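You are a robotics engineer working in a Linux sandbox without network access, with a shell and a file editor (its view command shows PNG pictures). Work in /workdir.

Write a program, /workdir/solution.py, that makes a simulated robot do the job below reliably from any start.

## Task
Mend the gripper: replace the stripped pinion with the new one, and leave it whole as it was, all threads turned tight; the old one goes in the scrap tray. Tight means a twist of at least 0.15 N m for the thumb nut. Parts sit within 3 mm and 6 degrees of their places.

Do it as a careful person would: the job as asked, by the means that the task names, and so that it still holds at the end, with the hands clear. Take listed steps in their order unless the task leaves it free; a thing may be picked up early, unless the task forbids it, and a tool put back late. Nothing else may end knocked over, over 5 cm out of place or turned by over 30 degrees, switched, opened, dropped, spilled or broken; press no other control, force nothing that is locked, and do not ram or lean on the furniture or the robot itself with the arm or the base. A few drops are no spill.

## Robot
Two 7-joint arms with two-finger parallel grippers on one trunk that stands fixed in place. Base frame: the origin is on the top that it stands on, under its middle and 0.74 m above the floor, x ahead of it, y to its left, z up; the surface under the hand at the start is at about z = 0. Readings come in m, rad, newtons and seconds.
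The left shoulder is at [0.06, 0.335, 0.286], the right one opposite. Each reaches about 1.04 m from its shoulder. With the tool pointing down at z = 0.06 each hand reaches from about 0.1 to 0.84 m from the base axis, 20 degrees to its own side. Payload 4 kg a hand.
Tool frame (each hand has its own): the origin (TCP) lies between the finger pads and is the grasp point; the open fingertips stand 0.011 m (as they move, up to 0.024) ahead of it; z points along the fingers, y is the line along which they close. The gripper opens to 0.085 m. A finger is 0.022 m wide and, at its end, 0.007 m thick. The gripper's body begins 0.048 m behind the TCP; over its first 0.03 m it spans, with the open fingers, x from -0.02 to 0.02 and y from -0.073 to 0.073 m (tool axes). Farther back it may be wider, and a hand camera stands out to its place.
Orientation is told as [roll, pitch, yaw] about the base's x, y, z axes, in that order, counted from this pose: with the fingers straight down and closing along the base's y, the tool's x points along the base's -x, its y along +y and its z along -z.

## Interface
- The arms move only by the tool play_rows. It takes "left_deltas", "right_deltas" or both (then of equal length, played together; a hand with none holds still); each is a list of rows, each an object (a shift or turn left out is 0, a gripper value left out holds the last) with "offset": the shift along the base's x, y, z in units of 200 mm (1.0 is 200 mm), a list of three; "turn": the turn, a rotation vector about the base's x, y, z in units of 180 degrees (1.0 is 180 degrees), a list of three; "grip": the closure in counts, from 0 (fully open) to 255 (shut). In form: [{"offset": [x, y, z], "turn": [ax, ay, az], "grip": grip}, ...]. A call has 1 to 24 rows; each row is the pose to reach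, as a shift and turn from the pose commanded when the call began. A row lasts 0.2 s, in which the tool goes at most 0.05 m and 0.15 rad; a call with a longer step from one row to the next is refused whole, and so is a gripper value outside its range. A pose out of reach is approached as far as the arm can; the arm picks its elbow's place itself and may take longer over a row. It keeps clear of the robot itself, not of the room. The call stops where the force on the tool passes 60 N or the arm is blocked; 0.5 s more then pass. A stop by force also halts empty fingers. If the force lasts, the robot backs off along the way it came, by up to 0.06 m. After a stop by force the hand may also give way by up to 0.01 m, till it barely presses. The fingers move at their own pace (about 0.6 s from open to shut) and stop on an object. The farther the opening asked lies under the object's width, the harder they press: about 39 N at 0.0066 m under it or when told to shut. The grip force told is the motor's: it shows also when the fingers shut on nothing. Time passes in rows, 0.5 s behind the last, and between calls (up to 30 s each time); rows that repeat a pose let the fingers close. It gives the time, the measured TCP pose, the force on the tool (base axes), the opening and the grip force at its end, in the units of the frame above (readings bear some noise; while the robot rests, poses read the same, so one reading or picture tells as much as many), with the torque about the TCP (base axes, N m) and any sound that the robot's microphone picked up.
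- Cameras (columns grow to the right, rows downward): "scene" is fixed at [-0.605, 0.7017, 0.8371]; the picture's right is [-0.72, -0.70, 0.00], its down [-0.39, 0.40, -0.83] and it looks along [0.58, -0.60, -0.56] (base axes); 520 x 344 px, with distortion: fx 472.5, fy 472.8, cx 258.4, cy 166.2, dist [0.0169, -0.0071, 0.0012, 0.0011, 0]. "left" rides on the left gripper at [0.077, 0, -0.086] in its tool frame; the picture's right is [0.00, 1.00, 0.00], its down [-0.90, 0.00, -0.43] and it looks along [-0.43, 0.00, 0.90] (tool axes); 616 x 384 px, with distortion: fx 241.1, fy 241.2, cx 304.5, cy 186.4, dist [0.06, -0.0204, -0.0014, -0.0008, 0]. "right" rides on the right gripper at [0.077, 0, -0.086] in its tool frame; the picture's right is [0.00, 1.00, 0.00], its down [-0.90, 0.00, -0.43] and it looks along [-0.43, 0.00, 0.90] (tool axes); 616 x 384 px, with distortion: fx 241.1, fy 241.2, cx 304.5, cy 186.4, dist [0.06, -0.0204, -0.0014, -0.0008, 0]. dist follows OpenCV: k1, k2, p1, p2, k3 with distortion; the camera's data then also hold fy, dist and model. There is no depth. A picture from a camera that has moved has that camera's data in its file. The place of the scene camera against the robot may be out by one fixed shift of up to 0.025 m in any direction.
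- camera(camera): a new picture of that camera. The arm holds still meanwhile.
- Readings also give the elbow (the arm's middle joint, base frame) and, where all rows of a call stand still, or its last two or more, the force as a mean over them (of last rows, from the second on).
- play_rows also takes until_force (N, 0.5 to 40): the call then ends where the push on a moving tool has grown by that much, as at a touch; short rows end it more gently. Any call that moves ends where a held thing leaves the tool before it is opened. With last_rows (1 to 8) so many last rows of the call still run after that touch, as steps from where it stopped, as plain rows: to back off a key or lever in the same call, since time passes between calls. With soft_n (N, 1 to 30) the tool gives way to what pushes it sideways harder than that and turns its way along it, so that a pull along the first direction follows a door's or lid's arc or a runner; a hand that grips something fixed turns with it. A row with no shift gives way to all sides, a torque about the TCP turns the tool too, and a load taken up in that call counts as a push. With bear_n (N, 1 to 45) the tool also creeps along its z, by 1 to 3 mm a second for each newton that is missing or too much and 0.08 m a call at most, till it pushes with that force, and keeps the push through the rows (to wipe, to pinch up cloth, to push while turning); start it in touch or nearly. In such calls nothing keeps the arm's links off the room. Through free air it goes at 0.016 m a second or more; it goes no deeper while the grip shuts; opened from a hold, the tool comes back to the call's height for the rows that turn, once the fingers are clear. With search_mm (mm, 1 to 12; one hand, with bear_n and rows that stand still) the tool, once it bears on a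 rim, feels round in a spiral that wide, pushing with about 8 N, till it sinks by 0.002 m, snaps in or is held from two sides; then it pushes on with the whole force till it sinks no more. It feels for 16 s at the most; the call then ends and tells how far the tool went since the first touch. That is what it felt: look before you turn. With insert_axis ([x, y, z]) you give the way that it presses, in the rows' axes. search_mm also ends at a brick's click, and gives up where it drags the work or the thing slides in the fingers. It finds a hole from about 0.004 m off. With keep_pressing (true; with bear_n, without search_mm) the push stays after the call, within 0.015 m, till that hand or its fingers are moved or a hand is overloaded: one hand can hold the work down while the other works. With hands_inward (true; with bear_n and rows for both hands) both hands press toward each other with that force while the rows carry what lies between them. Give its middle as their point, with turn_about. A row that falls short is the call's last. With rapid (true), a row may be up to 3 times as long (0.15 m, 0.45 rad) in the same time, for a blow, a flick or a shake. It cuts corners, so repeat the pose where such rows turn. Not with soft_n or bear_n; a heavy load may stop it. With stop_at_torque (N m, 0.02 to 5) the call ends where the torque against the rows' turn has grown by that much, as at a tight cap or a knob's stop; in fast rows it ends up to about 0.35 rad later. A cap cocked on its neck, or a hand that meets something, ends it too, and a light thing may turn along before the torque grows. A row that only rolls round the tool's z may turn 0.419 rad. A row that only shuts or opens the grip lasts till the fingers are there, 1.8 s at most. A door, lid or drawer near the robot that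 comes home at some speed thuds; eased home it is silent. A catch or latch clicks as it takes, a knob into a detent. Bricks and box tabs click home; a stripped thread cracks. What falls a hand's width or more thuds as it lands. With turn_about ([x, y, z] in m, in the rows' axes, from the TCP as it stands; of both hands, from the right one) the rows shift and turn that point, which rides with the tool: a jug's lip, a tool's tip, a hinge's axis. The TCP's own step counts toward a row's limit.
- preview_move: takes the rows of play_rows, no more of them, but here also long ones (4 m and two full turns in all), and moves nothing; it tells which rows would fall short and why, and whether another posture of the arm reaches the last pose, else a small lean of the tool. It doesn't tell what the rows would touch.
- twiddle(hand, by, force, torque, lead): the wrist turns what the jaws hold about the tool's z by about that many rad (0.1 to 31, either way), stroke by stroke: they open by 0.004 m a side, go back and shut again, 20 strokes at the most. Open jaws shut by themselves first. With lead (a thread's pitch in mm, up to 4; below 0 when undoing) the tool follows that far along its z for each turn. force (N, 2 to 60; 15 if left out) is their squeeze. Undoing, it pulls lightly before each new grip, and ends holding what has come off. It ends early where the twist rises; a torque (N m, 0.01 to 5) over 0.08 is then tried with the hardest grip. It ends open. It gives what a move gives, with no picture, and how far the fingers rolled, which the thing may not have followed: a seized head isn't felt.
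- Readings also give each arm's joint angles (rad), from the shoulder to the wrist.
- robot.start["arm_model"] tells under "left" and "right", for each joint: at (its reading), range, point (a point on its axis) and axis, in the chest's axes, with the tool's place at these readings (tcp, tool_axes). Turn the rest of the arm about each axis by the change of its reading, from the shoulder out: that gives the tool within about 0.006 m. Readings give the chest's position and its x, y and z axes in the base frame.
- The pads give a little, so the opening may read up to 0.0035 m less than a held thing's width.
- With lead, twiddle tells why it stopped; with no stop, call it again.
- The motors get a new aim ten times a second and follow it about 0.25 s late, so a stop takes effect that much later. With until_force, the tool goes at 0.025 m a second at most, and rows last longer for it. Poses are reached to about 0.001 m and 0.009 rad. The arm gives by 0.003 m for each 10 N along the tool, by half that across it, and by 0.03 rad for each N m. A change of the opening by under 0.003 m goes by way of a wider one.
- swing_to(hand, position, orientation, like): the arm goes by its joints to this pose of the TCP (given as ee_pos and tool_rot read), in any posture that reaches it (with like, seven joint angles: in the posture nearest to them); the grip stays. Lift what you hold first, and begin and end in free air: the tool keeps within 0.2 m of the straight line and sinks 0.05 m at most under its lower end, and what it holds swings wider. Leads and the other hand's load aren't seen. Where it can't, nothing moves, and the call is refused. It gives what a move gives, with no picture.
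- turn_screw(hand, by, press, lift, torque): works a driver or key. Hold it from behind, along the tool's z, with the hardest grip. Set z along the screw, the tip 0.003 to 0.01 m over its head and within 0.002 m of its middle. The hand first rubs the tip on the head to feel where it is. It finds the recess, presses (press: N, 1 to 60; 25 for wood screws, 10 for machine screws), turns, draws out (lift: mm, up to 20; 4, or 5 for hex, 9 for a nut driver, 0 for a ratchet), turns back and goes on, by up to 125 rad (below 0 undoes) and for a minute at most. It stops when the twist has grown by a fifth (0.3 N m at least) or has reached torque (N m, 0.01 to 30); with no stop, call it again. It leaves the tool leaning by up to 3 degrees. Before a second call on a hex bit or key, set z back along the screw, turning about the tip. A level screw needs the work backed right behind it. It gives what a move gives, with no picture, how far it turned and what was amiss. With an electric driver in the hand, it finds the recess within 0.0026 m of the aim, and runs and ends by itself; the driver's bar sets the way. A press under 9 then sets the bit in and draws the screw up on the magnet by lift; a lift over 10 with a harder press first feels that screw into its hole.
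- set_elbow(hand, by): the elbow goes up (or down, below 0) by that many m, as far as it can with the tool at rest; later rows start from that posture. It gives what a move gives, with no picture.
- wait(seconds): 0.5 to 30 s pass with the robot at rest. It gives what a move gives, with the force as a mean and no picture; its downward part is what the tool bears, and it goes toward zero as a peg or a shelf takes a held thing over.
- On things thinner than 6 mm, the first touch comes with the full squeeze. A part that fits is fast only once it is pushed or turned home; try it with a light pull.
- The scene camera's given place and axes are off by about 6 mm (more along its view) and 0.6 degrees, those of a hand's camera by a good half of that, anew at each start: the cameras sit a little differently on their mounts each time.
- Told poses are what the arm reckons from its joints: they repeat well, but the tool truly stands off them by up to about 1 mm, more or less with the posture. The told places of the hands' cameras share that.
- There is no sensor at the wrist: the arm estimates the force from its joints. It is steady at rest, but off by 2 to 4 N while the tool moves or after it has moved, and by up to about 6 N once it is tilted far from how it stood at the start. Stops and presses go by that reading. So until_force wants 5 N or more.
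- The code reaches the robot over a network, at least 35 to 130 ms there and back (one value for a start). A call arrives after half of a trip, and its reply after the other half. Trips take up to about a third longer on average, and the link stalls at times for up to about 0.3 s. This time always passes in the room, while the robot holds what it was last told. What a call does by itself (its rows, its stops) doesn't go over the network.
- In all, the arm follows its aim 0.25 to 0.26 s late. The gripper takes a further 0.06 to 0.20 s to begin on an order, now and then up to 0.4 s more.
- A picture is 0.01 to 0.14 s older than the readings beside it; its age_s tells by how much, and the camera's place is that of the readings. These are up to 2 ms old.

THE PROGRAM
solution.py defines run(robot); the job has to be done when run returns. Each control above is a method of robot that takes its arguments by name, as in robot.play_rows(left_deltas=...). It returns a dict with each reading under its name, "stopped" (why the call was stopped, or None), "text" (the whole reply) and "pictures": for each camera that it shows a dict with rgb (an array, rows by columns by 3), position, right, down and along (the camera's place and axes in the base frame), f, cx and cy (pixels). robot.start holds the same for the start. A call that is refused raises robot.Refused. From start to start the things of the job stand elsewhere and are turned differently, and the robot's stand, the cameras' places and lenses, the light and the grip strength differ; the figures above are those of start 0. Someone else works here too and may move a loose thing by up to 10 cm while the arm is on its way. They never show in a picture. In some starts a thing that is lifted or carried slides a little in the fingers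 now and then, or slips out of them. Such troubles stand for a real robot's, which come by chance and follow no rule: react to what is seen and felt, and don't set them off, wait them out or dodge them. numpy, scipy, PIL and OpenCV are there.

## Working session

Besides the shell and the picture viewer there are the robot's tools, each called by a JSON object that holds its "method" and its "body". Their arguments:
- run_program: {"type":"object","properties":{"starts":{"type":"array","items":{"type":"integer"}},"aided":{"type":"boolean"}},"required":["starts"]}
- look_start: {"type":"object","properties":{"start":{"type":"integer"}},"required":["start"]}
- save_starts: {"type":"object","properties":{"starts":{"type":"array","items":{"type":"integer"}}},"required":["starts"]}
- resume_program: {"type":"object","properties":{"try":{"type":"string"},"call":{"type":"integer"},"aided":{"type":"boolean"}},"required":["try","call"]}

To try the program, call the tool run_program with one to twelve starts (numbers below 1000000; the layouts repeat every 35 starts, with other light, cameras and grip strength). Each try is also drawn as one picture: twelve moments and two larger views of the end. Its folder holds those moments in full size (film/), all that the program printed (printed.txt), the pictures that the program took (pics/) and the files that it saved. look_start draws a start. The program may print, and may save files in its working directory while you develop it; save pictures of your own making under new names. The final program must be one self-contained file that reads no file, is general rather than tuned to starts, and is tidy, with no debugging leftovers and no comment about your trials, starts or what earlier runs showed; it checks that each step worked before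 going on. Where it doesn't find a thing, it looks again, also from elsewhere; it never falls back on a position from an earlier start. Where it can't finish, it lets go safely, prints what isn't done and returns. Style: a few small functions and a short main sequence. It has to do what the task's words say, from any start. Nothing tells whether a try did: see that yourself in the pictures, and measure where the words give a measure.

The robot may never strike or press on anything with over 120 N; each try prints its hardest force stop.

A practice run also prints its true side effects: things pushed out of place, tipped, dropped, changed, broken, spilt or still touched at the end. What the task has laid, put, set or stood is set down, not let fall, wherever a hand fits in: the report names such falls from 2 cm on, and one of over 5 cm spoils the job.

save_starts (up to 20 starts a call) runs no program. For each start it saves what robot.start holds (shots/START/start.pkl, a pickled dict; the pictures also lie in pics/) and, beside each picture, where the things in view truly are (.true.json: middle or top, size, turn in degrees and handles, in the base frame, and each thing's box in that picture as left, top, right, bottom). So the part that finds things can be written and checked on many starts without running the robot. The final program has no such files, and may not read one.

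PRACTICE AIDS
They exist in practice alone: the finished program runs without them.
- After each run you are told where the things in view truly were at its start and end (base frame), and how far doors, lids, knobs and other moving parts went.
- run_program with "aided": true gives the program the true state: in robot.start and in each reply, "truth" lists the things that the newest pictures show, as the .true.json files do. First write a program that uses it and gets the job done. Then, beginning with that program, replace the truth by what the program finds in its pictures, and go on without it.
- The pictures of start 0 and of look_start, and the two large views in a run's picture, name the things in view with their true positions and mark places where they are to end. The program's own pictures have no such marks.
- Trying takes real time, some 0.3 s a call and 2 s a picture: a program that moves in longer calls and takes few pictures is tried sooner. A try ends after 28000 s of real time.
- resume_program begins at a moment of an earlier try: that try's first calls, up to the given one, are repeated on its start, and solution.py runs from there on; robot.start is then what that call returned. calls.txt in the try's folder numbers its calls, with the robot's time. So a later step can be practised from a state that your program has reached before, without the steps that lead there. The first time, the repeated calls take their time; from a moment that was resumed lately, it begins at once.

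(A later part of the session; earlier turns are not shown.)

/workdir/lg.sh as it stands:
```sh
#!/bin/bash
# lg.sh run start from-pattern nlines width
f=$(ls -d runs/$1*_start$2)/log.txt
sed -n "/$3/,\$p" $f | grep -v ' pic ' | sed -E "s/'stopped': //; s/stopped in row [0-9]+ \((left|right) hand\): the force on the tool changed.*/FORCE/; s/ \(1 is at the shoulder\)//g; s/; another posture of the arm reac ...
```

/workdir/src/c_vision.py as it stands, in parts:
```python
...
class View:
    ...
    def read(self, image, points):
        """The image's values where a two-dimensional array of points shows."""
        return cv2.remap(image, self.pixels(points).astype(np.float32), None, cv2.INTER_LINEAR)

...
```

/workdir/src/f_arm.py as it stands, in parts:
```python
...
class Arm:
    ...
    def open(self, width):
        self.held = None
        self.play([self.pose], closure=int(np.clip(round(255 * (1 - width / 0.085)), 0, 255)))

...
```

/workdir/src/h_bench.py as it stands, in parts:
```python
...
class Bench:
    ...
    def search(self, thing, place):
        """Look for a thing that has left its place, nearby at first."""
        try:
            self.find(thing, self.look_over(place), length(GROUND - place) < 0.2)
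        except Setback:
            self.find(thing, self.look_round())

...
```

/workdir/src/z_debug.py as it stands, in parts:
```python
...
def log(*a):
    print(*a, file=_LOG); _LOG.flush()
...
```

```bash
cd /workdir && ./lg.sh 023 17 'take off the first' 22 250; echo; ./lg.sh 023 7 'take off the second' 22 250; echo;  ./lg.sh 023 30 'take off the first' 24 250
```

```text
==== take off the first thumb nut t=22.4 cpu=10 fitter=right
  #15 t35.2 swing l  p[.2659,.2947,.4205] r[.026,-.089,-2.609] w.0853 F[.5,1.7,-.7] Mz.09 q7 -.66 
  #16 t38.2 swing l  p[.2463,.4937,.421] r[.026,-.039,-2.07] w.0853 F[.2,1.7,.0] Mz.06 q7 -.328 
  #17 t41.3 swing l  p[.0518,.6151,.4199] r[.002,.005,-1.541] w.0853 F[.1,1.2,.7] Mz.03 q7 -.002 
  #18 t45.7 swing r  p[.2295,.135,.3703] r[-.002,.0,-1.628] w.0853 F[.4,-.1,1.3] Mz-.09 q7 .215 
  #20 t47.7 r  p[.2292,.1356,.1146] r[-.002,-.002,-1.63] w.0853 F[.1,1.1,.2] Mz.03 q7 .145 
     spot gripper [.2317 .1685 .    ] -> [.2314 .1658 .    ] 86.4
  #22 t49.5 r  p[.2292,.1354,.1148] r[-.002,.0,-1.63] w.0363 F[.4,1.8,.4] Mz.05 q7 .145 
  #24 t52.9 r  p[.2303,.1392,.0985] r[.002,.004,2.951] w.0363 F[.7,-.2,2.2] Mz-.08 q7 -1.262 
  #26 t55.0 r {'until_force': 6} p[.2296,.1389,.0677] r[.002,.002,2.951] w.0363 F[1.7,-.9,2.1] Mz.07 q7 -1.25 
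  #27 t55.9 r  p[.2296,.1393,.0681] r[.002,.002,2.951] w.0235 F[1.5,-.2,2.2] Mz-.05 q7 -1.25 
  #28 t61.3 r {'bear_n': 12} p[.2299,.1385,.0682] r[.005,.0,-2.135] w.0235 F[-.5,-1.0,1.1] Mz-.11 q7 -.319 
  #29 t63.1 r  p[.2299,.1385,.0682] r[.005,.0,-2.135] w.0363 F[.4,.9,1.8] Mz.05 q7 -.318 
  #30 t64.5 r  p[.2265,.1401,.0653] r[-.003,-.009,2.952] w.0363 F[-4.4,.7,3.4] Mz.16 q7 -.84 
  #31 t65.3 r  p[.2331,.1381,.0669] r[.007,.007,2.95] w.0363 F[-.9,1.2,1.7] Mz-.03 q7 -.852 
     wrench -1.2 {} turned 1.2
  #32 t8.0 twidd r {'by': -3.0,'lead': np.float64(-1.0),'force': 18} p[.2303,.1389,.0638] r[.007,.007,-3.077] w.0 F[.3,1.7,3.3] Mz-.08 q7 -.651 {'the grip shut on nothing','fingers rolled': -.192,'strokes': 1}
==== SETBACK the first thumb nut has left its stud t=8.0 cpu=11 fitter=right
  #33 t81.1 r  p[.2303,.1388,.0638] r[.007,.007,-3.077] w.008 F[.7,1.8,3.1] Mz-.11 q7 -.651 
  #34 t82.3 r  p[.2301,.1396,.11] r[.007,.007,-3.077] w.008 F[.7,.6,1.9] Mz-.01 q7 -.702 
  #36 t84.7 r  p[.2296,.1393,.2004] r[.002,-.003,-1.913] w.008 F[-.1,1.2,2.0] Mz-.12 q7 .236 
  #39 t86.4 r  p[.2293,.1382,.3305] r[.0,.004,-1.916] w.008 F[1.2,-.2,2.1] Mz-.06 q7 .182 

==== take off the second thumb nut t=309.3 cpu=13 fitter=right
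  #78 t311.1 r  p[.1615,.117,.1146] r[.005,.0,-1.808] w.0365 F[.9,-2.2,.3] Mz.01 q7 .253 
     spot gripper [.1694 .1496 .    ] -> [.1711 .1495 .    ] 74.8
  #80 t312.1 r  p[.1615,.117,.1147] r[.003,.0,-1.812] w.0365 F[1.0,-2.0,.1] Mz.04 q7 .253 
  #82 t315.6 r  p[.1779,.1758,.098] r[-.002,.0,2.688] w.0365 F[.8,-1.6,.6] Mz-.07 q7 -1.246 
  #84 t317.6 r {'until_force': 6} p[.1786,.1756,.0675] r[.0,.0,2.692] w.0365 F[.6,-1.1,2.2] Mz.03 q7 -1.218 
  #85 t318.8 r  p[.1783,.1753,.0678] r[.0,.0,2.692] w.0235 F[-.9,-2.7,3.0] Mz-.03 q7 -1.218 
  #86 t324.2 r {'bear_n': 12} p[.1783,.1758,.0679] r[-.002,.003,-2.396] w.0235 F[-2.5,-5.6,13.3] Mz-.13 q7 -.243 
  #87 t326.2 r  p[.1784,.1758,.0679] r[-.002,.003,-2.396] w.0365 F[-.7,-.2,1.0] Mz-.1 q7 -.243 
  #88 t327.9 r  p[.1812,.1751,.0631] r[-.002,.007,2.683] w.0359 F[4.5,.0,2.7] Mz.07 q7 -1.187 
  #89 t328.7 r  p[.1745,.1757,.0668] r[.002,-.005,2.693] w.0365 F[1.6,-.3,.0] Mz-.17 q7 -1.185 
     wrench -1.2 {} turned 1.2
  #90 t342.9 twidd r {'by': -3.0,'lead': np.float64(-1.0),'force': 18} p[.1779,.1748,.0645] r[.0,-.005,2.674] w.0 F[-.3,-.5,1.3] Mz.03 q7 -1.401 {'the grip shut on nothing','fingers rolled': .0,'strokes': 1}
==== SETBACK the second thumb nut has left its stud t=342.9 cpu=14 fitter=right
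  #91 t343.9 r  p[.1778,.1749,.0645] r[.0,-.005,2.674] w.0081 F[-.5,-.4,1.3] Mz.03 q7 -1.4 
  #92 t345.1 r  p[.1781,.1742,.1097] r[.0,-.005,2.676] w.0081 F[-.3,.3,-.4] Mz-.03 q7 -1.436 
  #94 t348.6 r  p[.178,.1758,.1999] r[.002,.003,-1.799] w.0081 F[-.2,-.4,-.2] Mz-.13 q7 .059 
  #97 t35.4 r  p[.178,.1749,.3294] r[.001,.004,-1.803] w.0081 F[.1,.9,-.4] Mz-.01 q7 .051 
  #99 t351.9 r  p[.1779,.175,.37] r[.001,.004,-1.803] w.0081 F[-.4,-.3,-.6] Mz-.05 q7 .047 
  #100 t355.4 swing r  p[.4743,-.1812,.4028] r[-.021,.002,-2.787] w.0081 F[.4,.7,1.7] Mz-.05 q7 .054 
  #101 t358.7 swing r  p[.3542,-.5457,.419] r[-.02,.004,2.518] w.0081 F[1.4,1.3,.9] Mz-.02 q7 .044 
  #102 t362.0 swing r  p[.052,-.6144,.4201] r[.0,.002,1.543] w.0081 F[1.3,-.4,.6] Mz-.02 q7 -.003 

==== take off the first thumb nut t=22.3 cpu=11 fitter=right
  #15 t36.4 swing l  p[.2659,.2948,.4211] r[.026,-.084,-2.602] w.0851 F[1.3,1.1,.5] Mz.04 q7 -.667 
  #16 t39.4 swing l  p[.246,.4936,.4211] r[.026,-.031,-2.074] w.0851 F[.2,.5,-.6] Mz-.01 q7 -.326 
  #17 t42.5 swing l  p[.0516,.6153,.4201] r[.0,.004,-1.539] w.0851 F[.7,-.2,-.9] Mz.09 q7 -.01 
  #18 t46.9 swing r  p[.1368,.1324,.3695] r[.002,.002,-1.292] w.0851 F[-1.1,.6,-1.1] Mz.01 q7 .175 
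  #20 t49.0 r  p[.0569,.1317,.1149] r[.002,.0,-1.283] w.0851 F[-1.2,-.1,-.2] Mz-.02 q7 -.166 
     spot gripper [.0474 .1638 .    ] -> [.0521 .157  .    ] 106.3
  #22 t5.6 r  p[.0571,.1318,.1153] r[.002,.002,-1.283] w.0365 F[-1.6,-.4,-.4] Mz-.07 q7 -.164 
  #24 t53.6 r  p[.0596,.131,.0983] r[-.004,-.005,-2.81] w.0365 F[.1,1.4,.9] Mz-.03 q7 -1.407 
  #26 t55.8 r {'until_force': 6} p[.0593,.1313,.068] r[-.002,-.003,-2.808] w.0365 F[-1.2,3.0,.9] Mz.09 q7 -1.419 
  #27 t56.9 r  p[.0594,.1308,.0678] r[-.002,-.003,-2.808] w.024 F[-.7,2.0,.9] Mz.06 q7 -1.419 
  #28 t62.3 r {'bear_n': 12} p[.0601,.1305,.0677] r[.0,.002,-1.612] w.024 F[1.4,-3.7,11.6] Mz-.03 q7 -.487 
  #29 t63.9 r  p[.0601,.1305,.0677] r[.0,.002,-1.612] w.0368 F[-.9,1.3,.6] Mz.09 q7 -.487 
  #30 t65.3 r  p[.0577,.1308,.063] r[-.002,-.005,-2.813] w.0368 F[-5.4,.5,.2] Mz.16 q7 -1.213 
  #31 t66.1 r  p[.0618,.1318,.0681] r[.002,.007,-2.806] w.0368 F[-1.3,.2,-1.6] Mz-.15 q7 -1.213 
     wrench -1.2 {} turned 1.2
  #32 t9.7 twidd r {'by': -3.0,'lead': np.float64(-1.0),'force': 18} p[.0656,.1301,.0657] r[.0,-.005,-1.354] w.0 F[-.9,1.6,1.5] Mz.01 q7 -.093 {'the grip shut on nothing','fingers rolled': -2.374,'strokes': 2}
==== SETBACK the first thumb nut has left its stud t=9.7 cpu=12 fitter=right
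  #33 t91.7 r  p[.0656,.1301,.0657] r[.0,-.005,-1.354] w.008 F[-.9,1.6,1.5] Mz.0 q7 -.093 
  #34 t92.8 r  p[.0652,.1305,.1102] r[.002,-.005,-1.356] w.008 F[-1.3,1.3,-.7] Mz-.06 q7 -.058 
  #36 t95.1 r  p[.0597,.1309,.2011] r[.007,.002,-.37] w.008 F[-1.2,1.2,-1.2] Mz-.24 q7 .829 
  #39 t96.8 r  p[.0601,.1311,.3303] r[.0,-.002,-.374] w.008 F[-.6,2.2,.7] Mz-.08 q7 .916 
  #41 t98.5 r  p[.1393,.1305,.3702] r[.0,.002,-.372] w.008 F[-.6,1.1,.6] Mz-.02 q7 1.108 
  #42 t101.4 swing r  p[.4391,-.1723,.3845] r[.023,-.082,-1.805] w.008 F[-1.0,.9,-.5] Mz-.15 q7 .764 
```

```bash
cd /workdir && ./lg.sh 023 4 'screw the first' 110 230 | sed -E "s/'force': 8,'lead': np.float64\(1.\),'torque': .05//" | tail -n +12
```

```text
  #243 t642.2 l  p[.2203,-.1794,.0887] r[.002,.0,2.342] w.0236 F[-.3,-.8,-1.3] Mz.07 q7 -1.124 
  #245 t644.2 l  p[.1418,-.0518,.0884] r[.0,.002,3.074] w.0236 F[1.1,-1.6,-.1] Mz.08 q7 -2.056 
     in hand [-.6  .2 -. ] .72
  #247 t646.3 l {'until_force': 5} p[.1415,-.0524,.0732] r[.0,.002,3.07] w.0232 F[1.9,1.1,.3] Mz.12 q7 -2.08 {"FORCE
  #248 t658.9 twidd l {'by': 3.0,'lead': np.float64(1.0),'force': 8,'torque': .05} p[.1415,-.0525,.0732] r[-.005,.001,2.946] w.0353 F[2.5,-.1,-1.1] Mz.15 q7 -1.932 {'the twist at the wrist rose to the torque asked for','fingers ro
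  #249 t659.9 l  p[.1417,-.0525,.1098] r[-.005,.003,2.946] w.0353 F[3.2,.2,-2.4] Mz.05 q7 -1.859 
  #251 t66.9 l  p[.1356,-.0509,.1152] r[-.005,.002,2.876] w.0353 F[-1.1,.9,-1.7] Mz.06 q7 -1.817 
     spot gripper [ .1679 -.0592  .    ] -> [ .1675 -.0594  .    ] -14.9
  #253 t662.0 l  p[.1357,-.0505,.115] r[-.005,.002,2.876] w.0353 F[-1.0,-.1,-2.1] Mz.07 q7 -1.817 
  #255 t663.1 l  p[.1418,-.0524,.098] r[-.002,-.003,3.068] w.0353 F[.3,-1.4,-.8] Mz-.02 q7 -1.974 
  #257 t665.1 l {'until_force': 6} p[.1415,-.0522,.068] r[-.002,-.003,3.067] w.0353 F[-.2,-.5,.2] Mz.09 q7 -2.032 
  #258 t666.3 l  p[.1415,-.0526,.0682] r[.0,-.003,3.067] w.0236 F[-.2,1.2,-.3] Mz.05 q7 -2.032 
  #259 t673.9 l {'bear_n': 12,'stop_at_torque': .2} p[.1413,-.0528,.068] r[-.006,.007,2.007] w.0236 F[.6,-.1,-.1] Mz.2 q7 -1.141 {'stopped in row 24 (left hand): the torque grew by the amount asked; the commanded pose is now the m
  #260 t674.9 l  p[.1414,-.0528,.068] r[-.006,.007,2.007] w.0365 F[.7,.1,-.4] Mz.24 q7 -1.141 
  #261 t676.2 l  p[.1417,-.053,.0682] r[-.004,.001,3.07] w.0365 F[2.0,-.2,-2.0] Mz.15 q7 -1.641 
  #262 t677.0 l  p[.1417,-.053,.0682] r[-.002,.001,3.07] w.0365 F[3.2,.8,-3.1] Mz.14 q7 -1.641 
     wrench 1.1 {'stop_at_torque': .2} turned 1.06
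  #264 t678.3 l  p[.141,-.0528,.0682] r[-.002,.001,3.07] w.0236 F[1.2,-.9,-1.5] Mz.09 q7 -1.642 
  #265 t68.8 l {'bear_n': 12,'stop_at_torque': .2} p[.1411,-.0526,.0681] r[.003,.005,2.876] w.0236 F[.8,-1.0,-2.1] Mz.26 q7 -1.496 {'stopped in row 8 (left hand): the torque grew by the amount asked; the commanded pose is now the 
  #266 t681.8 l  p[.1412,-.0526,.0681] r[.003,.005,2.876] w.0365 F[1.5,-1.2,-1.7] Mz.28 q7 -1.497 
  #267 t682.5 l  p[.1407,-.053,.0677] r[.005,.004,3.072] w.0365 F[1.6,-.8,-.4] Mz.1 q7 -1.639 
  #268 t683.3 l  p[.1412,-.0521,.0681] r[-.002,-.002,3.072] w.0365 F[1.1,-.6,-1.3] Mz.04 q7 -1.628 
     wrench 1.1 {'stop_at_torque': .2} turned .19
  #270 t684.6 l  p[.1413,-.0531,.0679] r[.0,-.002,3.072] w.0236 F[.2,-2.7,-3.7] Mz.08 q7 -1.63 
  #271 t69.4 l {'bear_n': 12,'stop_at_torque': .33} p[.1412,-.0532,.0677] r[-.004,.005,2.377] w.0236 F[-.1,1.0,11.9] Mz.0 q7 -1.11 
  #272 t692.3 l  p[.1412,-.0529,.0677] r[-.004,.005,2.377] w.0365 F[-.2,-.5,-.7] Mz-.06 q7 -1.108 
  #273 t693.4 l  p[.1413,-.0534,.063] r[.003,.0,3.074] w.0365 F[-.2,-.4,2.3] Mz.08 q7 -1.388 
  #274 t694.1 l  p[.1406,-.0516,.068] r[.0,.0,3.067] w.0365 F[2.9,-.1,-2.8] Mz.03 q7 -1.384 
     wrench .7 {'stop_at_torque': .33} turned .7
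  #276 t695.4 l  p[.1407,-.0528,.0681] r[.002,.0,3.067] w.0232 F[1.0,-4.3,-2.1] Mz-.02 q7 -1.384 
  #277 t698.8 l {'bear_n': 12,'stop_at_torque': .2} p[.1408,-.0525,.0679] r[.0,.0,2.875] w.0232 F[.9,-1.3,1.6] Mz.2 q7 -1.243 {'stopped in row 10 (left hand): the torque grew by the amount asked; the commanded pose is now the meas
  #278 t699.8 l  p[.1408,-.0524,.0677] r[-.002,.0,2.875] w.0361 F[.5,-1.0,-.2] Mz.21 q7 -1.243 
  #279 t70.6 l  p[.1407,-.0526,.0676] r[.0,.0,3.074] w.0361 F[-.2,.3,-.1] Mz.1 q7 -1.384 
  #280 t701.5 l  p[.1414,-.0532,.0686] r[-.001,.0,3.069] w.0361 F[1.6,-1.1,-2.3] Mz.06 q7 -1.381 
     wrench .7 {'stop_at_torque': .2} turned .19
  #282 t702.8 l  p[.1411,-.0528,.1103] r[.0,.0,3.069] w.0361 F[-.8,-1.1,-1.6] Mz.23 q7 -1.367 
==== screw the second thumb nut tight t=702.8 cpu=24 fitter=left
  #284 t703.9 l  p[.1353,-.0505,.1152] r[-.002,.0,2.881] w.0361 F[3.9,-.6,-.1] Mz.16 q7 -1.227 
     spot gripper [ .1675 -.0594  .    ] -> [ .1672 -.0593  .    ] -14.9
  #286 t705.4 l  p[.1353,-.0506,.115] r[-.002,-.002,2.883] w.0422 F[4.2,-.4,.1] Mz.09 q7 -1.227 
  #288 t707.9 l  p[.1721,-.2122,.1074] r[.0,.0,1.815] w.0422 F[.6,-.8,-1.5] Mz.03 q7 -.297 
     spot second thumb nut [ .172 -.212  .   ] -> [ .1722 -.2106  .    ] 103.9
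  #290 t709.2 l  p[.172,-.2106,.0735] r[.0,.002,1.819] w.0422 F[1.3,.0,-1.8] Mz.13 q7 -.316 
     spot second thumb nut [ .1722 -.2106  .    ] -> [ .1722 -.211   .    ] 103.9
  #292 t71.3 l  p[.172,-.2106,.0577] r[.0,.0,1.81] w.0422 F[.6,.3,-.1] Mz.02 q7 -.314 
  #293 t712.1 l {'until_force': 6} p[.1722,-.2114,.0278] r[.0,.002,1.81] w.0422 F[2.4,-2.3,1.7] Mz.05 q7 -.326 
  #294 t713.8 l  p[.1722,-.2114,.0278] r[.0,.002,1.81] w.0239 F[1.0,-2.4,1.3] Mz.09 q7 -.326 
  #295 t715.2 l  p[.1723,-.2106,.0882] r[.0,.002,1.81] w.0239 F[.5,-2.1,-1.9] Mz.16 q7 -.298 
  #297 t718.7 l  p[.1935,-.0664,.0888] r[.002,-.002,-2.684] w.0236 F[.2,.9,-1.3] Mz.17 q7 -1.663 
     in hand [-1.1  .   . ] .73
  #299 t72.7 l {'until_force': 5} p[.1935,-.066,.0731] r[.002,.0,-2.686] w.0232 F[1.4,1.0,-1.4] Mz.19 q7 -1.66 {"FORCE
  #300 t73.2 twidd l {'by': 3.0,'lead': np.float64(1.0),'force': 8,'torque': .05} p[.1932,-.0666,.0721] r[.0,-.002,.592] w.0353 F[.8,-.2,-.1] Mz.11 q7 .703 {'fingers rolled': 3.002,'strokes': 2}
  #301 t733.0 l  p[.193,-.0663,.0724] r[.002,.0,-2.684] w.0353 F[.1,-.7,-1.3] Mz.03 q7 -1.117 
  #302 t733.8 l  p[.193,-.0661,.0721] r[.0,.0,-2.688] w.0353 F[-.3,.1,-1.0] Mz.01 q7 -1.117 
  #303 t743.9 twidd l {'by': 3.0,'lead': np.float64(1.0),'force': 8,'torque': .05} p[.1932,-.067,.0729] r[.003,-.002,.597] w.0357 F[.2,.0,-1.7] Mz.0 q7 .918 {'fingers rolled': 3.002,'strokes': 2}
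  #304 t747.0 l  p[.1928,-.0673,.0727] r[.004,-.005,-2.686] w.0357 F[.5,-.7,.1] Mz.0 q7 -1.002 
  #305 t747.8 l  p[.1941,-.066,.0729] r[.002,.004,-2.69] w.0357 F[.1,-.7,-2.5] Mz.08 q7 -1.007 
  #306 t759.4 twidd l {'by': 3.0,'lead': np.float64(1.0),'force': 8,'torque': .05} p[.1923,-.067,.0722] r[.0,-.002,.59] w.0357 F[1.1,.7,-1.4] Mz.24 q7 .906 {'fingers rolled': 3.002,'strokes': 2}
  #307 t762.3 l  p[.1922,-.0677,.072] r[.003,.002,-2.687] w.0357 F[.8,.0,.2] Mz.04 q7 -.96 
  #308 t763.1 l  p[.1932,-.0658,.0718] r[.004,.004,-2.691] w.0357 F[1.6,-.8,-1.1] Mz.0 q7 -.955 
  #309 t774.4 twidd l {'by': 3.0,'lead': np.float64(1.0),'force': 8,'torque': .05} p[.1923,-.0662,.0712] r[.0,.002,.597] w.0357 F[2.5,-.9,-.9] Mz.23 q7 .925 {'fingers rolled': 3.002,'strokes': 2}
  #310 t777.2 l  p[.1927,-.0662,.0714] r[.001,-.003,-2.689] w.0357 F[2.1,-.3,-2.5] Mz.2 q7 -1.126 
  #311 t778.0 l  p[.1933,-.0668,.0712] r[.002,-.004,-2.697] w.0357 F[-1.4,.5,-.6] Mz.27 q7 -1.124 
  #312 t788.1 twidd l {'by': 3.0,'lead': np.float64(1.0),'force': 8,'torque': .05} p[.1931,-.0663,.0707] r[.0,-.002,.592] w.0353 F[.2,-1.0,-.5] Mz.24 q7 .895 {'fingers rolled': 3.002,'strokes': 2}
  #313 t791.1 l  p[.1925,-.0669,.071] r[.003,.0,-2.69] w.0353 F[1.9,.0,-3.3] Mz.1 q7 -1.005 
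  #314 t791.9 l  p[.1932,-.0659,.0708] r[.002,.0,-2.691] w.0353 F[2.1,.7,-1.8] Mz.21 q7 -1.004 
  #315 t801.2 twidd l {'by': 3.0,'lead': np.float64(1.0),'force': 8,'torque': .05} p[.193,-.066,.0705] r[.002,-.005,.592] w.0357 F[1.7,1.1,-1.5] Mz.15 q7 .983 {'fingers rolled': 3.002,'strokes': 2}
  #316 t804.1 l  p[.1927,-.0672,.0709] r[.002,-.004,-2.681] w.0357 F[1.5,.1,-.6] Mz.26 q7 -1.012 
  #317 t805.0 l  p[.1928,-.0663,.0695] r[-.001,.005,-2.686] w.0357 F[.5,-.7,.7] Mz.16 q7 -1.014 
  #318 t823.6 twidd l {'by': 3.0,'lead': np.float64(1.0),'force': 8,'torque': .05} p[.1931,-.0659,.069] r[.007,-.004,.611] w.0369 F[-.9,-1.0,-1.5] Mz.1 q7 .965 {'fingers rolled': 3.002,'strokes': 4}
  #319 t826.5 l  p[.1924,-.066,.069] r[.003,-.002,-2.686] w.0369 F[1.2,.7,.3] Mz.08 q7 -.953 
  #320 t827.3 l  p[.1933,-.0662,.0703] r[-.002,.002,-2.684] w.0369 F[.5,-1.7,1.2] Mz-.05 q7 -.963 
  #321 t851.3 twidd l {'by': 3.0,'lead': np.float64(1.0),'force': 8,'torque': .05} p[.1929,-.066,.0697] r[-.012,-.005,2.622] w.0353 F[-.3,-.2,-1.8] Mz.23 q7 -.272 {'the twist at the wrist rose to the torque asked for','fingers rol
  #322 t852.5 l  p[.1929,-.0663,.1105] r[-.01,-.004,2.622] w.0353 F[.7,.1,-1.1] Mz.21 q7 -.332 
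  #324 t853.8 l  p[.1353,-.0505,.1147] r[-.002,.004,2.884] w.0353 F[1.3,-1.0,.3] Mz.11 q7 -.672 
     spot gripper [ .1672 -.0593  .    ] -> [ .1672 -.0588  .    ] -14.9
  #326 t855.0 l  p[.1355,-.0505,.1147] r[-.002,.002,2.882] w.0353 F[.9,-.3,.5] Mz.09 q7 -.668 
  #328 t856.8 l  p[.1933,-.0661,.0984] r[-.003,-.004,-2.688] w.0353 F[-.5,-.5,-1.1] Mz.17 q7 -1.094 
  #330 t859.0 l {'until_force': 6} p[.1934,-.0657,.0685] r[-.003,-.003,-2.691] w.0353 F[1.5,1.2,.2] Mz.14 q7 -1.03 
  #331 t86.0 l  p[.1936,-.0659,.0686] r[-.003,-.002,-2.691] w.0232 F[1.8,.8,.2] Mz.11 q7 -1.03 
  #332 t867.0 l {'bear_n': 12,'stop_at_torque': .2} p[.1935,-.0662,.0683] r[.002,.002,2.497] w.0232 F[.3,-1.2,8.9] Mz.09 q7 -.194 
  #333 t868.6 l  p[.1935,-.0661,.0683] r[.002,.002,2.496] w.0361 F[1.3,-.7,-1.5] Mz.16 q7 -.194 
  #334 t87.1 l  p[.1934,-.0662,.0631] r[-.002,.0,-2.686] w.0361 F[.1,-1.1,-.7] Mz.13 q7 -.923 
  #335 t87.9 l  p[.1932,-.0653,.0679] r[-.004,-.002,-2.692] w.0361 F[-.5,-.1,-1.5] Mz.13 q7 -.929 
     wrench 1.1 {'stop_at_torque': .2} turned 1.1
  #337 t872.0 l  p[.1935,-.0657,.0679] r[-.004,-.002,-2.692] w.0232 F[-.4,-.1,-1.6] Mz.18 q7 -.929 
  #338 t877.8 l {'bear_n': 12,'stop_at_torque': .2} p[.1931,-.0661,.0675] r[.005,.004,2.496] w.0232 F[2.5,.0,9.0] Mz.17 q7 -.068 
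  #339 t879.2 l  p[.1931,-.066,.0675] r[.003,.004,2.496] w.0361 F[2.1,-2.0,-2.3] Mz.19 q7 -.068 
  #340 t88.7 l  p[.1934,-.0649,.0631] r[.001,-.003,-2.688] w.0365 F[-.4,.7,3.3] Mz.16 q7 -.855 
  #341 t881.5 l  p[.1925,-.066,.0671] r[.0,.005,-2.688] w.0361 F[.8,-1.8,-1.1] Mz.11 q7 -.878 
     wrench 1.1 {'stop_at_torque': .2} turned 1.1
  #343 t882.7 l  p[.1927,-.0661,.0669] r[-.002,.005,-2.69] w.0232 F[-.8,-.6,.0] Mz.1 q7 -.878 
  #344 t888.5 l {'bear_n': 12,'stop_at_torque': .2} p[.1928,-.0659,.0668] r[.004,.004,2.936] w.0232 F[1.1,2.0,.1] Mz.12 q7 -.342 {'stopped in row 16 (left hand): the torque grew by the amount asked; the commanded pose is now the m
  #345 t89.0 l  p[.1928,-.0659,.0668] r[.004,.004,2.936] w.0361 F[.7,.8,-.9] Mz.14 q7 -.342 
  #346 t891.2 l  p[.1925,-.066,.0667] r[.005,.003,-2.688] w.0361 F[2.1,-.8,-.4] Mz.07 q7 -.876 
  #347 t892.0 l  p[.1937,-.0655,.0687] r[-.004,.002,-2.691] w.0361 F[-.1,-.2,-.9] Mz.12 q7 -.878 
     wrench 1.1 {'stop_at_torque': .2} turned .66
  #349 t893.3 l  p[.1938,-.0659,.0686] r[-.004,.002,-2.691] w.0239 F[1.1,-2.1,-.8] Mz.17 q7 -.878 
  #350 t898.7 l {'bear_n': 12,'stop_at_torque': .33} p[.1941,-.0661,.0684] r[.0,.0,2.894] w.0239 F[.4,2.3,12.8] Mz.24 q7 -.311 
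```

```bash
cd /workdir && cat > w.py <<'E'
import re,sys,glob,numpy as np
for f in sorted(glob.glob(f'runs/{sys.argv[1]}*/log.txt')):
    L=open(f).read().split('\n'); last=None; print(f)
    for i,l in enumerate(L):
        if '====' in l and 'screw' in l: print(l[:40])
        if ' pic ' in l:
            nuts=[(np.array(eval(a)),int(b)) for a,b in re.findall(r'thumb nu(\[[^]]*\]) y(-?\d+)',l)]
            g=re.search(r'gripper (\[[^]]*\]) y(-?\d+)',l)
            if i and 'wrench' in L[i-1] and last:
                j=max(k for k in range(i-7,i) if 'bear_n' in L[k] or 'stop_at' in L[k] and 'play' in L[k])
                p=np.array(eval(re.search(r' p(\[[^]]*\])',L[j]).group(1)))
                n=min(nuts,key=lambda n:np.linalg.norm(n[0][:2]-p[:2])); m=min(last[0],key=lambda n:np.linalg.norm(n[0][:2]-p[:2]))
                mz=[float(re.search(r'Mz(\S+)',L[k]).group(1)) for k in (j-1,j,j+1)]
                print('   ',L[i-1].strip()[7:].replace("'stop_at_torque': ",''),'STOP' if 'stopped' in L[j] else '    ','Mz',mz,'nut z',n[0][2],'dnut %.2f'%np.radians((m[1]-n[1]+180)%360-180),'body',g and g.group(2), 'Fz',re.search(r' F\[.*?, .*?, (.*?)\]',L[j]).group(1),'w',re.search(r' w(\S+)',L[j]).group(1))
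            last=(nuts,g)
        if 'twidd' in l and "'torque'" in l and ('stopped' in l or "'strokes': 2" not in l): print('    tw',re.search(r'#\d+',l).group(0),re.search(r'p\[[^]]*\]',l).group(0),l[l.index('q7')+9:][:150])
E
python3 w.py 023 | cut -c1-170
```

```text
runs/023_start12/log.txt
==== screw the first thumb nut tight t=6
    tw #305 p[0.216, -0.0896, 0.0699] {'fingers rolled': 3.002, 'strokes': 4}
    1.1 {0.2} turned 1.1      Mz [0.16, 0.2, 0.15] nut z 0.048 dnut 0.99 body 148 Fz 10.6 w 0.0231
    1.1 {0.2} turned 1.1      Mz [0.09, 0.0, 0.04] nut z 0.047 dnut 1.03 body 148 Fz 13.3 w 0.0231
    1.1 {0.2} turned 1.1      Mz [0.02, 0.09, 0.02] nut z 0.047 dnut 1.05 body 148 Fz 12.5 w 0.0231
    1.1 {0.2} turned 1.1      Mz [0.16, 0.31, 0.23] nut z 0.047 dnut 1.03 body 148 Fz 13.2 w 0.0231
    1.1 {0.2} turned 0.37 STOP Mz [0.09, 0.04, 0.06] nut z 0.047 dnut 0.35 body 147 Fz -1.2 w 0.0231
    0.7 {0.33} turned 0.7      Mz [0.12, 0.16, -0.02] nut z 0.047 dnut 0.65 body 147 Fz 12.1 w 0.024
    0.7 {0.2} turned 0.03 STOP Mz [0.11, -0.07, 0.05] nut z 0.047 dnut 0.00 body 148 Fz 1.2 w 0.0231
==== screw the second thumb nut tight t=
    tw #383 p[0.1702, -0.0605, 0.073] {'fingers rolled': 3.002, 'strokes': 4}
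    tw #392 p[0.1706, -0.0613, 0.0717] 'fingers rolled': 3.002, 'strokes': 3}
    tw #413 p[0.1724, -0.06, 0.0686] {'fingers rolled': 3.002, 'strokes': 4}
    1.1 {0.2} turned 1.1      Mz [0.02, 0.15, 0.13] nut z 0.048 dnut 1.12 body 145 Fz 12.3 w 0.0231
    1.1 {0.2} turned 1.1      Mz [0.18, 0.02, -0.01] nut z 0.047 dnut 1.08 body 145 Fz 11.7 w 0.0231
    1.1 {0.2} turned 1.1      Mz [-0.06, 0.07, 0.05] nut z 0.047 dnut 1.05 body 146 Fz 13.1 w 0.0231
    1.1 {0.2} turned 1.1      Mz [0.07, 0.03, -0.01] nut z 0.047 dnut 1.05 body 146 Fz 9.7 w 0.0231
    1.1 {0.2} turned 0.77 STOP Mz [0.02, 0.02, 0.07] nut z 0.047 dnut 0.70 body 146 Fz -0.3 w 0.0231
    0.7 {0.33} turned 0.42 STOP Mz [0.18, 0.16, 0.19] nut z 0.047 dnut 0.14 body 146 Fz 0.7 w 0.0231
    0.7 {0.2} turned 0.02 STOP Mz [0.06, -0.04, 0.09] nut z 0.047 dnut 0.03 body 146 Fz -1.4 w 0.0237
runs/023_start17/log.txt
runs/023_start2/log.txt
==== screw the first thumb nut tight t=5
    tw #300 p[0.3048, 0.4594, 0.0725] {'fingers rolled': 3.002, 'strokes': 4}
    tw #324 p[0.3053, 0.457, 0.0689] {'fingers rolled': 3.002, 'strokes': 3}
    1.1 {0.2} turned 1.1      Mz [-0.06, -0.11, -0.24] nut z 0.048 dnut 1.12 body 177 Fz 12.2 w 0.0236
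    1.1 {0.2} turned 1.05 STOP Mz [-0.14, -0.19, -0.17] nut z 0.047 dnut 1.08 body 177 Fz 3.0 w 0.0232
    1.1 {0.2} turned 1.1      Mz [-0.29, -0.18, -0.13] nut z 0.047 dnut 1.10 body 177 Fz 10.9 w 0.0232
    1.1 {0.2} turned 1.1      Mz [-0.13, -0.04, -0.23] nut z 0.047 dnut 1.05 body 177 Fz 12.5 w 0.0232
    1.1 {0.2} turned 0.96 STOP Mz [-0.25, -0.24, -0.22] nut z 0.047 dnut 0.89 body 177 Fz 0.7 w 0.0232
    0.7 {0.33} turned 0.61 STOP Mz [-0.14, -0.15, -0.33] nut z 0.049 dnut -0.16 body -166 Fz 2.8 w 0.0232
    0.7 {0.2} turned 0.3 STOP Mz [-0.19, -0.1, -0.07] nut z 0.047 dnut 0.00 body -165 Fz -0.7 w 0.0232
==== screw the second thumb nut tight t=
    tw #431 p[0.2507, 0.4393, 0.0728] {'fingers rolled': 3.002, 'strokes': 4}
    1.1 {0.2} turned 1.1      Mz [-0.11, -0.16, -0.07] nut z 0.048 dnut 1.08 body -171 Fz 11.3 w 0.0232
    1.1 {0.2} turned 0.68 STOP Mz [-0.13, -0.22, -0.07] nut z 0.047 dnut 0.63 body -171 Fz -1.4 w 0.0232
    0.7 {0.33} turned 0.64 STOP Mz [-0.16, 0.1, -0.13] nut z 0.047 dnut 0.51 body -171 Fz 0.0 w 0.0232
    0.7 {0.2} turned 0.56 STOP Mz [-0.1, 0.0, -0.07] nut z 0.047 dnut 0.40 body -168 Fz -1.8 w 0.0232
    1.1 {0.2} turned 1.09      Mz [-0.19, -0.01, -0.11] nut z 0.047 dnut 1.12 body -171 Fz 13.1 w 0.0232
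    1.1 {0.2} turned 0.8 STOP Mz [0.05, -0.1, -0.07] nut z 0.047 dnut 0.82 body -171 Fz -1.4 w 0.0232
    0.7 {0.33} turned 0.51 STOP Mz [-0.05, -0.13, 0.04] nut z 0.05 dnut 0.09 body -165 Fz 0.5 w 0.0232
    0.7 {0.2} turned 0.02 STOP Mz [-0.12, -0.07, -0.13] nut z 0.05 dnut -0.02 body -163 Fz 0.5 w 0.0236
runs/023_start20/log.txt
==== screw the first thumb nut tight t=7
    tw #286 p[0.1131, -0.1373, 0.0729] {'fingers rolled': 3.002, 'strokes': 3}
    tw #292 p[0.114, -0.1368, 0.0729] {'fingers rolled': 3.002, 'strokes': 4}
    1.1 {0.2} turned 1.1      Mz [0.02, 0.04, 0.07] nut z 0.048 dnut 1.12 body -56 Fz 11.3 w 0.0232
    1.1 {0.2} turned 1.1      Mz [0.1, 0.11, 0.13] nut z 0.047 dnut 1.08 body -56 Fz 12.1 w 0.0232
    1.1 {0.2} turned 1.1      Mz [0.18, 0.15, 0.14] nut z 0.047 dnut 1.03 body -56 Fz 10.7 w 0.0232
    1.1 {0.2} turned 0.2 STOP Mz [-0.04, -0.02, -0.01] nut z 0.047 dnut 0.17 body -56 Fz 1.2 w 0.0232
    0.7 {0.33} turned 0.7      Mz [0.15, 0.02, 0.05] nut z 0.047 dnut 0.70 body -56 Fz 12.4 w 0.0239
    0.7 {0.2} turned 0.71      Mz [0.02, 0.05, -0.02] nut z 0.047 dnut 0.77 body -56 Fz 11.2 w 0.0232
    1.1 {0.2} turned 0.06 STOP Mz [0.06, 0.12, 0.11] nut z 0.047 dnut -0.03 body -56 Fz 0.1 w 0.0232
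    0.7 {0.33} turned 0.69      Mz [0.04, 0.05, -0.12] nut z 0.047 dnut 0.40 body -56 Fz 12.4 w 0.0239
    0.7 {0.2} turned 0.03 STOP Mz [0.01, -0.03, -0.04] nut z 0.047 dnut 0.00 body -56 Fz 0.9 w 0.0232
==== screw the second thumb nut tight t=
    tw #469 p[0.1444, -0.1815, 0.0725] {'fingers rolled': 2.007, 'strokes': 4}
    1.1 {0.2} turned 0.44 STOP Mz [0.07, 0.17, 0.21] nut z 0.048 dnut 0.44 body -56 Fz -0.4 w 0.0232
    0.7 {0.33} turned 0.7      Mz [0.12, 0.15, 0.14] nut z 0.048 dnut 0.75 body -56 Fz 11.7 w 0.0232
    0.7 {0.2} turned 0.24 STOP Mz [0.12, 0.12, 0.19] nut z 0.048 dnut 0.10 body -56 Fz -1.0 w 0.0232
runs/023_start23/log.txt
==== screw the first thumb nut tight t=6
    tw #303 p[0.2485, -0.1964, 0.068] {'fingers rolled': 3.002, 'strokes': 4}
    1.1 {0.2} turned 1.1      Mz [0.05, 0.06, 0.05] nut z 0.048 dnut 1.12 body 87 Fz 11.8 w 0.0236
    1.1 {0.2} turned 1.1      Mz [0.03, 0.08, 0.06] nut z 0.047 dnut 1.12 body 86 Fz 11.3 w 0.0232
    1.1 {0.2} turned 1.1      Mz [0.09, 0.18, 0.13] nut z 0.047 dnut 1.08 body 86 Fz 12.9 w 0.0232
    1.1 {0.2} turned 0.79 STOP Mz [0.07, 0.09, 0.08] nut z 0.047 dnut 0.77 body 86 Fz 1.9 w 0.0232
    0.7 {0.33} turned 0.7      Mz [0.03, 0.12, 0.03] nut z 0.047 dnut 0.70 body 86 Fz 11.0 w 0.024
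    0.7 {0.2} turned 0.43 STOP Mz [0.13, 0.11, 0.23] nut z 0.047 dnut 0.44 body 86 Fz 0.9 w 0.0232
    1.1 {0.2} turned 0.01 STOP Mz [0.02, -0.01, 0.07] nut z 0.047 dnut 0.03 body 86 Fz 1.1 w 0.0236
    0.7 {0.33} turned 0.01 STOP Mz [0.22, 0.08, 0.0] nut z 0.047 dnut 0.00 body 86 Fz 0.7 w 0.0236
    0.7 {0.2} turned 0.0 STOP Mz [0.03, 0.2, 0.15] nut z 0.047 dnut 0.02 body 86 Fz 0.4 w 0.0236
==== screw the second thumb nut tight t=
    tw #396 p[0.2498, -0.1419, 0.0709] {'fingers rolled': 3.002, 'strokes': 4}
    tw #405 p[0.2527, -0.1422, 0.0696] fingers rolled': 3.002, 'strokes': 4}
    tw #417 p[0.2533, -0.1431, 0.068] {'fingers rolled': 3.002, 'strokes': 4}
    tw #420 p[0.253, -0.143, 0.068] {'fingers rolled': 3.002, 'strokes': 5}
    1.1 {0.2} turned 1.1      Mz [0.08, 0.09, 0.04] nut z 0.048 dnut 1.12 body 83 Fz 11.4 w 0.0236
    1.1 {0.2} turned 0.76 STOP Mz [0.05, 0.09, 0.1] nut z 0.047 dnut 0.77 body 83 Fz 2.9 w 0.0232
    0.7 {0.33} turned 0.7      Mz [0.0, 0.17, 0.17] nut z 0.047 dnut 0.70 body 83 Fz 12.8 w 0.024
    0.7 {0.2} turned 0.67 STOP Mz [0.05, 0.18, 0.15] nut z 0.047 dnut 0.73 body 83 Fz 2.1 w 0.0236
    1.1 {0.2} turned 1.1      Mz [0.15, 0.06, -0.09] nut z 0.047 dnut 1.10 body 83 Fz 11.1 w 0.0236
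    1.1 {0.2} turned 0.69 STOP Mz [0.07, 0.03, 0.09] nut z 0.047 dnut 0.58 body 83 Fz 2.1 w 0.0232
    0.7 {0.33} turned 0.18 STOP Mz [0.01, 0.1, 0.15] nut z 0.047 dnut 0.02 body 84 Fz 0.9 w 0.0232
    0.7 {0.2} turned 0.22 STOP Mz [0.1, 0.0, 0.13] nut z 0.047 dnut 0.03 body 84 Fz 0.8 w 0.0232
runs/023_start30/log.txt
runs/023_start4/log.txt
==== screw the first thumb nut tight t=6
    tw #248 p[0.1415, -0.0525, 0.0732]  {'stopped': 'the twist at the wrist rose to the torque asked for', 'fingers rolled': 0.681, 'strokes': 2}
    1.1 {0.2} turned 1.06 STOP Mz [0.05, 0.2, 0.24] nut z 0.053 dnut 1.05 body -15 Fz -0.1 w 0.0236
    1.1 {0.2} turned 0.19 STOP Mz [0.09, 0.26, 0.28] nut z 0.053 dnut 0.17 body -15 Fz -2.1 w 0.0236
    0.7 {0.33} turned 0.7      Mz [0.08, 0.0, -0.06] nut z 0.053 dnut 0.72 body -15 Fz 11.9 w 0.0236
    0.7 {0.2} turned 0.19 STOP Mz [-0.02, 0.2, 0.21] nut z 0.053 dnut 0.19 body -15 Fz 1.6 w 0.0232
==== screw the second thumb nut tight t=
    tw #318 p[0.1931, -0.0659, 0.069] {'fingers rolled': 3.002, 'strokes': 4}
    tw #321 p[0.1929, -0.066, 0.0697]  {'stopped': 'the twist at the wrist rose to the torque asked for', 'fingers rolled': 2.042, 'strokes': 4}
    1.1 {0.2} turned 1.1      Mz [0.11, 0.09, 0.16] nut z 0.049 dnut 1.12 body -15 Fz 8.9 w 0.0232
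    1.1 {0.2} turned 1.1      Mz [0.18, 0.17, 0.19] nut z 0.049 dnut 1.08 body -15 Fz 9.0 w 0.0232
    1.1 {0.2} turned 0.66 STOP Mz [0.1, 0.12, 0.14] nut z 0.049 dnut 0.65 body -15 Fz 0.1 w 0.0232
    0.7 {0.33} turned 0.7      Mz [0.17, 0.24, 0.19] nut z 0.049 dnut 0.70 body -15 Fz 12.8 w 0.0239
    0.7 {0.2} turned 0.7      Mz [0.15, 0.18, 0.13] nut z 0.049 dnut 0.72 body -15 Fz 11.3 w 0.0236
    1.1 {0.2} turned 1.1      Mz [0.12, 0.0, -0.02] nut z 0.048 dnut 1.08 body -15 Fz 10.4 w 0.0232
    1.1 {0.2} turned 1.1      Mz [0.09, 0.19, 0.21] nut z 0.048 dnut 1.08 body -14 Fz 12.8 w 0.0232
    1.1 {0.2} turned 0.47 STOP Mz [0.06, 0.11, 0.07] nut z 0.048 dnut 0.45 body -14 Fz -0.6 w 0.0236
    0.7 {0.33} turned 0.7      Mz [0.13, 0.16, 0.23] nut z 0.048 dnut 0.68 body -14 Fz 14.1 w 0.0232
    0.7 {0.2} turned 0.7      Mz [0.13, 0.25, 0.3] nut z 0.048 dnut 0.68 body -14 Fz 10.8 w 0.0239
    1.1 {0.2} turned 0.92 STOP Mz [0.03, 0.13, 0.13] nut z 0.048 dnut 0.93 body -14 Fz 0.2 w 0.0239
    0.7 {0.33} turned 0.7      Mz [0.06, 0.04, 0.07] nut z 0.048 dnut 0.70 body -14 Fz 10.2 w 0.0239
    0.7 {0.2} turned 0.3 STOP Mz [0.13, 0.29, 0.26] nut z 0.048 dnut 0.30 body -14 Fz -1.1 w 0.0236
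runs/023_start7/log.txt
```

```bash
cd /workdir && cat > b.py <<'E'
import re,sys,glob,numpy as np
for f in sorted(glob.glob(f'runs/{sys.argv[1]}*/log.txt')):
    last=None; step=''; out=[]
    for l in open(f):
        if '====' in l: step=l[5:].split(' t=')[0][:32]
        g=re.search(r'#(\d+) pic .*?gripper (\[[^]]*\]) y(-?\d+)',l)
        if g:
            cur=np.r_[eval(g.group(2)),int(g.group(3))]
            if last is not None:
                d=np.linalg.norm(cur[:3]-last[:3])*1000; a=(cur[3]-last[3]+180)%360-180
                if d>2.5 or abs(a)>1.5: out.append(f'   #{n}-{g.group(1)} {step}: {d:.0f}mm {a:.0f}deg')
            last=cur; n=g.group(1)
    print(f); print('\n'.join(out))
E
python3 b.py 023; grep -h "in hand" runs/023*/log.txt; ./lg.sh 023 12 'SETBACK' 3 200; grep -B8 SETBACK runs/023_start12/log.txt | cut -c1-220
```

```text
runs/023_start12/log.txt
   #381-419 screw the second thumb nut tight: 1mm -3deg
   #423-430 screw the second thumb nut tight: 6mm 0deg
runs/023_start17/log.txt
   #25-37 SETBACK the first thumb nut has : 22mm 4deg
runs/023_start2/log.txt
   #292-330 SETBACK the first thumb nut has : 1mm -4deg
   #365-371 SETBACK the first thumb nut has : 13mm 17deg
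   #371-377 SETBACK the first thumb nut has : 3mm 1deg
   #429-467 screw the second thumb nut tight: 1mm -6deg
   #490-496 screw the second thumb nut tight: 10mm 3deg
   #496-502 screw the second thumb nut tight: 15mm -3deg
   #522-528 SETBACK the fingers missed the s: 10mm 6deg
   #528-534 SETBACK the fingers missed the s: 2mm 2deg
   #534-538 look at the work: 5mm 8deg
runs/023_start20/log.txt
   #522-528 SETBACK the second thumb nut has: 6mm 0deg
runs/023_start23/log.txt
   #274-312 screw the first thumb nut tight: 2mm -4deg
   #388-426 screw the second thumb nut tight: 1mm -3deg
runs/023_start30/log.txt
   #25-37 SETBACK the first thumb nut has : 23mm -8deg
runs/023_start4/log.txt

runs/023_start7/log.txt
   #83-95 SETBACK the second thumb nut has: 22mm 1deg
     in hand [0.3 0.1 0. ] 0.73
     in hand [-0.2  0.2 -0. ] 0.82
     in hand [-6.3 -0.1 -0. ] 0.58
     in hand [-5.3 -0.1 -0. ] 0.57
     in hand [-0.8  0.  -0. ] 0.77
     in hand [-0.3 -0.  -0. ] 0.67
     in hand [-0.3  0.1  0. ] 0.70
     in hand [-2.9  0.2  0. ] 0.73
     in hand [-4.2  0.1  0. ] 0.72
     in hand [-0.4 -0.   0. ] 0.82
     in hand [ 0.5 -0.3  0. ] 0.75
     in hand [-0. -0. -0.] 0.77
     in hand [-0.6  0.2 -0. ] 0.72
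     in hand [-1.1  0.   0. ] 0.73
==== SETBACK the gripper is not where it was t=52.4 cpu=12 fitter=left
  #26 t53.5 l  p[.2151,-.0881,.0982] r[.0,.003,.333] w.0435 F[-.4,-1.2,-.1] Mz.04 q7 1.143 
  #27 t54.3 l  p[.2156,-.0885,.1102] r[.0,.003,.333] w.0435 F[-.3,-1.3,-1.4] Mz-.03 q7 1.157 
  #17 t42.4 swing r  p[0.0516, -0.6148, 0.4201] r[-0.002, 0.0, 1.537] w0.0852 F[0.1, 0.4, -0.7] Mz-0.16 q7 -0.007 
  #18 t44.5 swing l  p[0.1636, -0.0554, 0.3698] r[-0.004, -0.003, 2.571] w0.0852 F[1.5, -1.0, -0.7] Mz0.11 q7 -0.73 
  #20 t46.5 play_ l  p[0.1637, -0.0551, 0.1146] r[-0.004, -0.002, 2.569] w0.0852 F[0.2, -1.4, -0.4] Mz-0.07 q7 -0.744 
  #21 pic left gripper [0.189, -0.079, 0.025] y147 short ra[0.205, -0.017, 0.025] y147 long rac[0.227, -0.054, 0.025] y147 new pini[-0.094, 0.016, 0.012] y-53 window c[0.192, -0.073, 0.036] y147 thumb nu[0.215, -0.088, 0
     spot gripper [ 0.191  -0.0729  0.    ] -> [ 0.1927 -0.0741  0.    ] 147.3
  #22 t48.1 play_ l  p[0.163, -0.0549, 0.1149] r[-0.002, 0.0, 2.569] w0.0357 F[0.5, -2.7, -0.5] Mz-0.05 q7 -0.745 
  #24 t52.4 play_ l  p[0.2151, -0.0882, 0.0983] r[0.0, 0.004, 0.33] w0.0357 F[-0.1, -1.1, 0.0] Mz0.04 q7 1.145 
  #25 pic left gripper [0.189, -0.079, 0.025] y147 short ra[0.205, -0.017, 0.025] y147 long rac[0.227, -0.054, 0.025] y147 new pini[-0.094, 0.016, 0.012] y-53 window c[0.192, -0.073, 0.036] y147 thumb nu[0.215, -0.088, 0
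==== SETBACK the gripper is not where it was t=52.4 cpu=12 fitter=left
```

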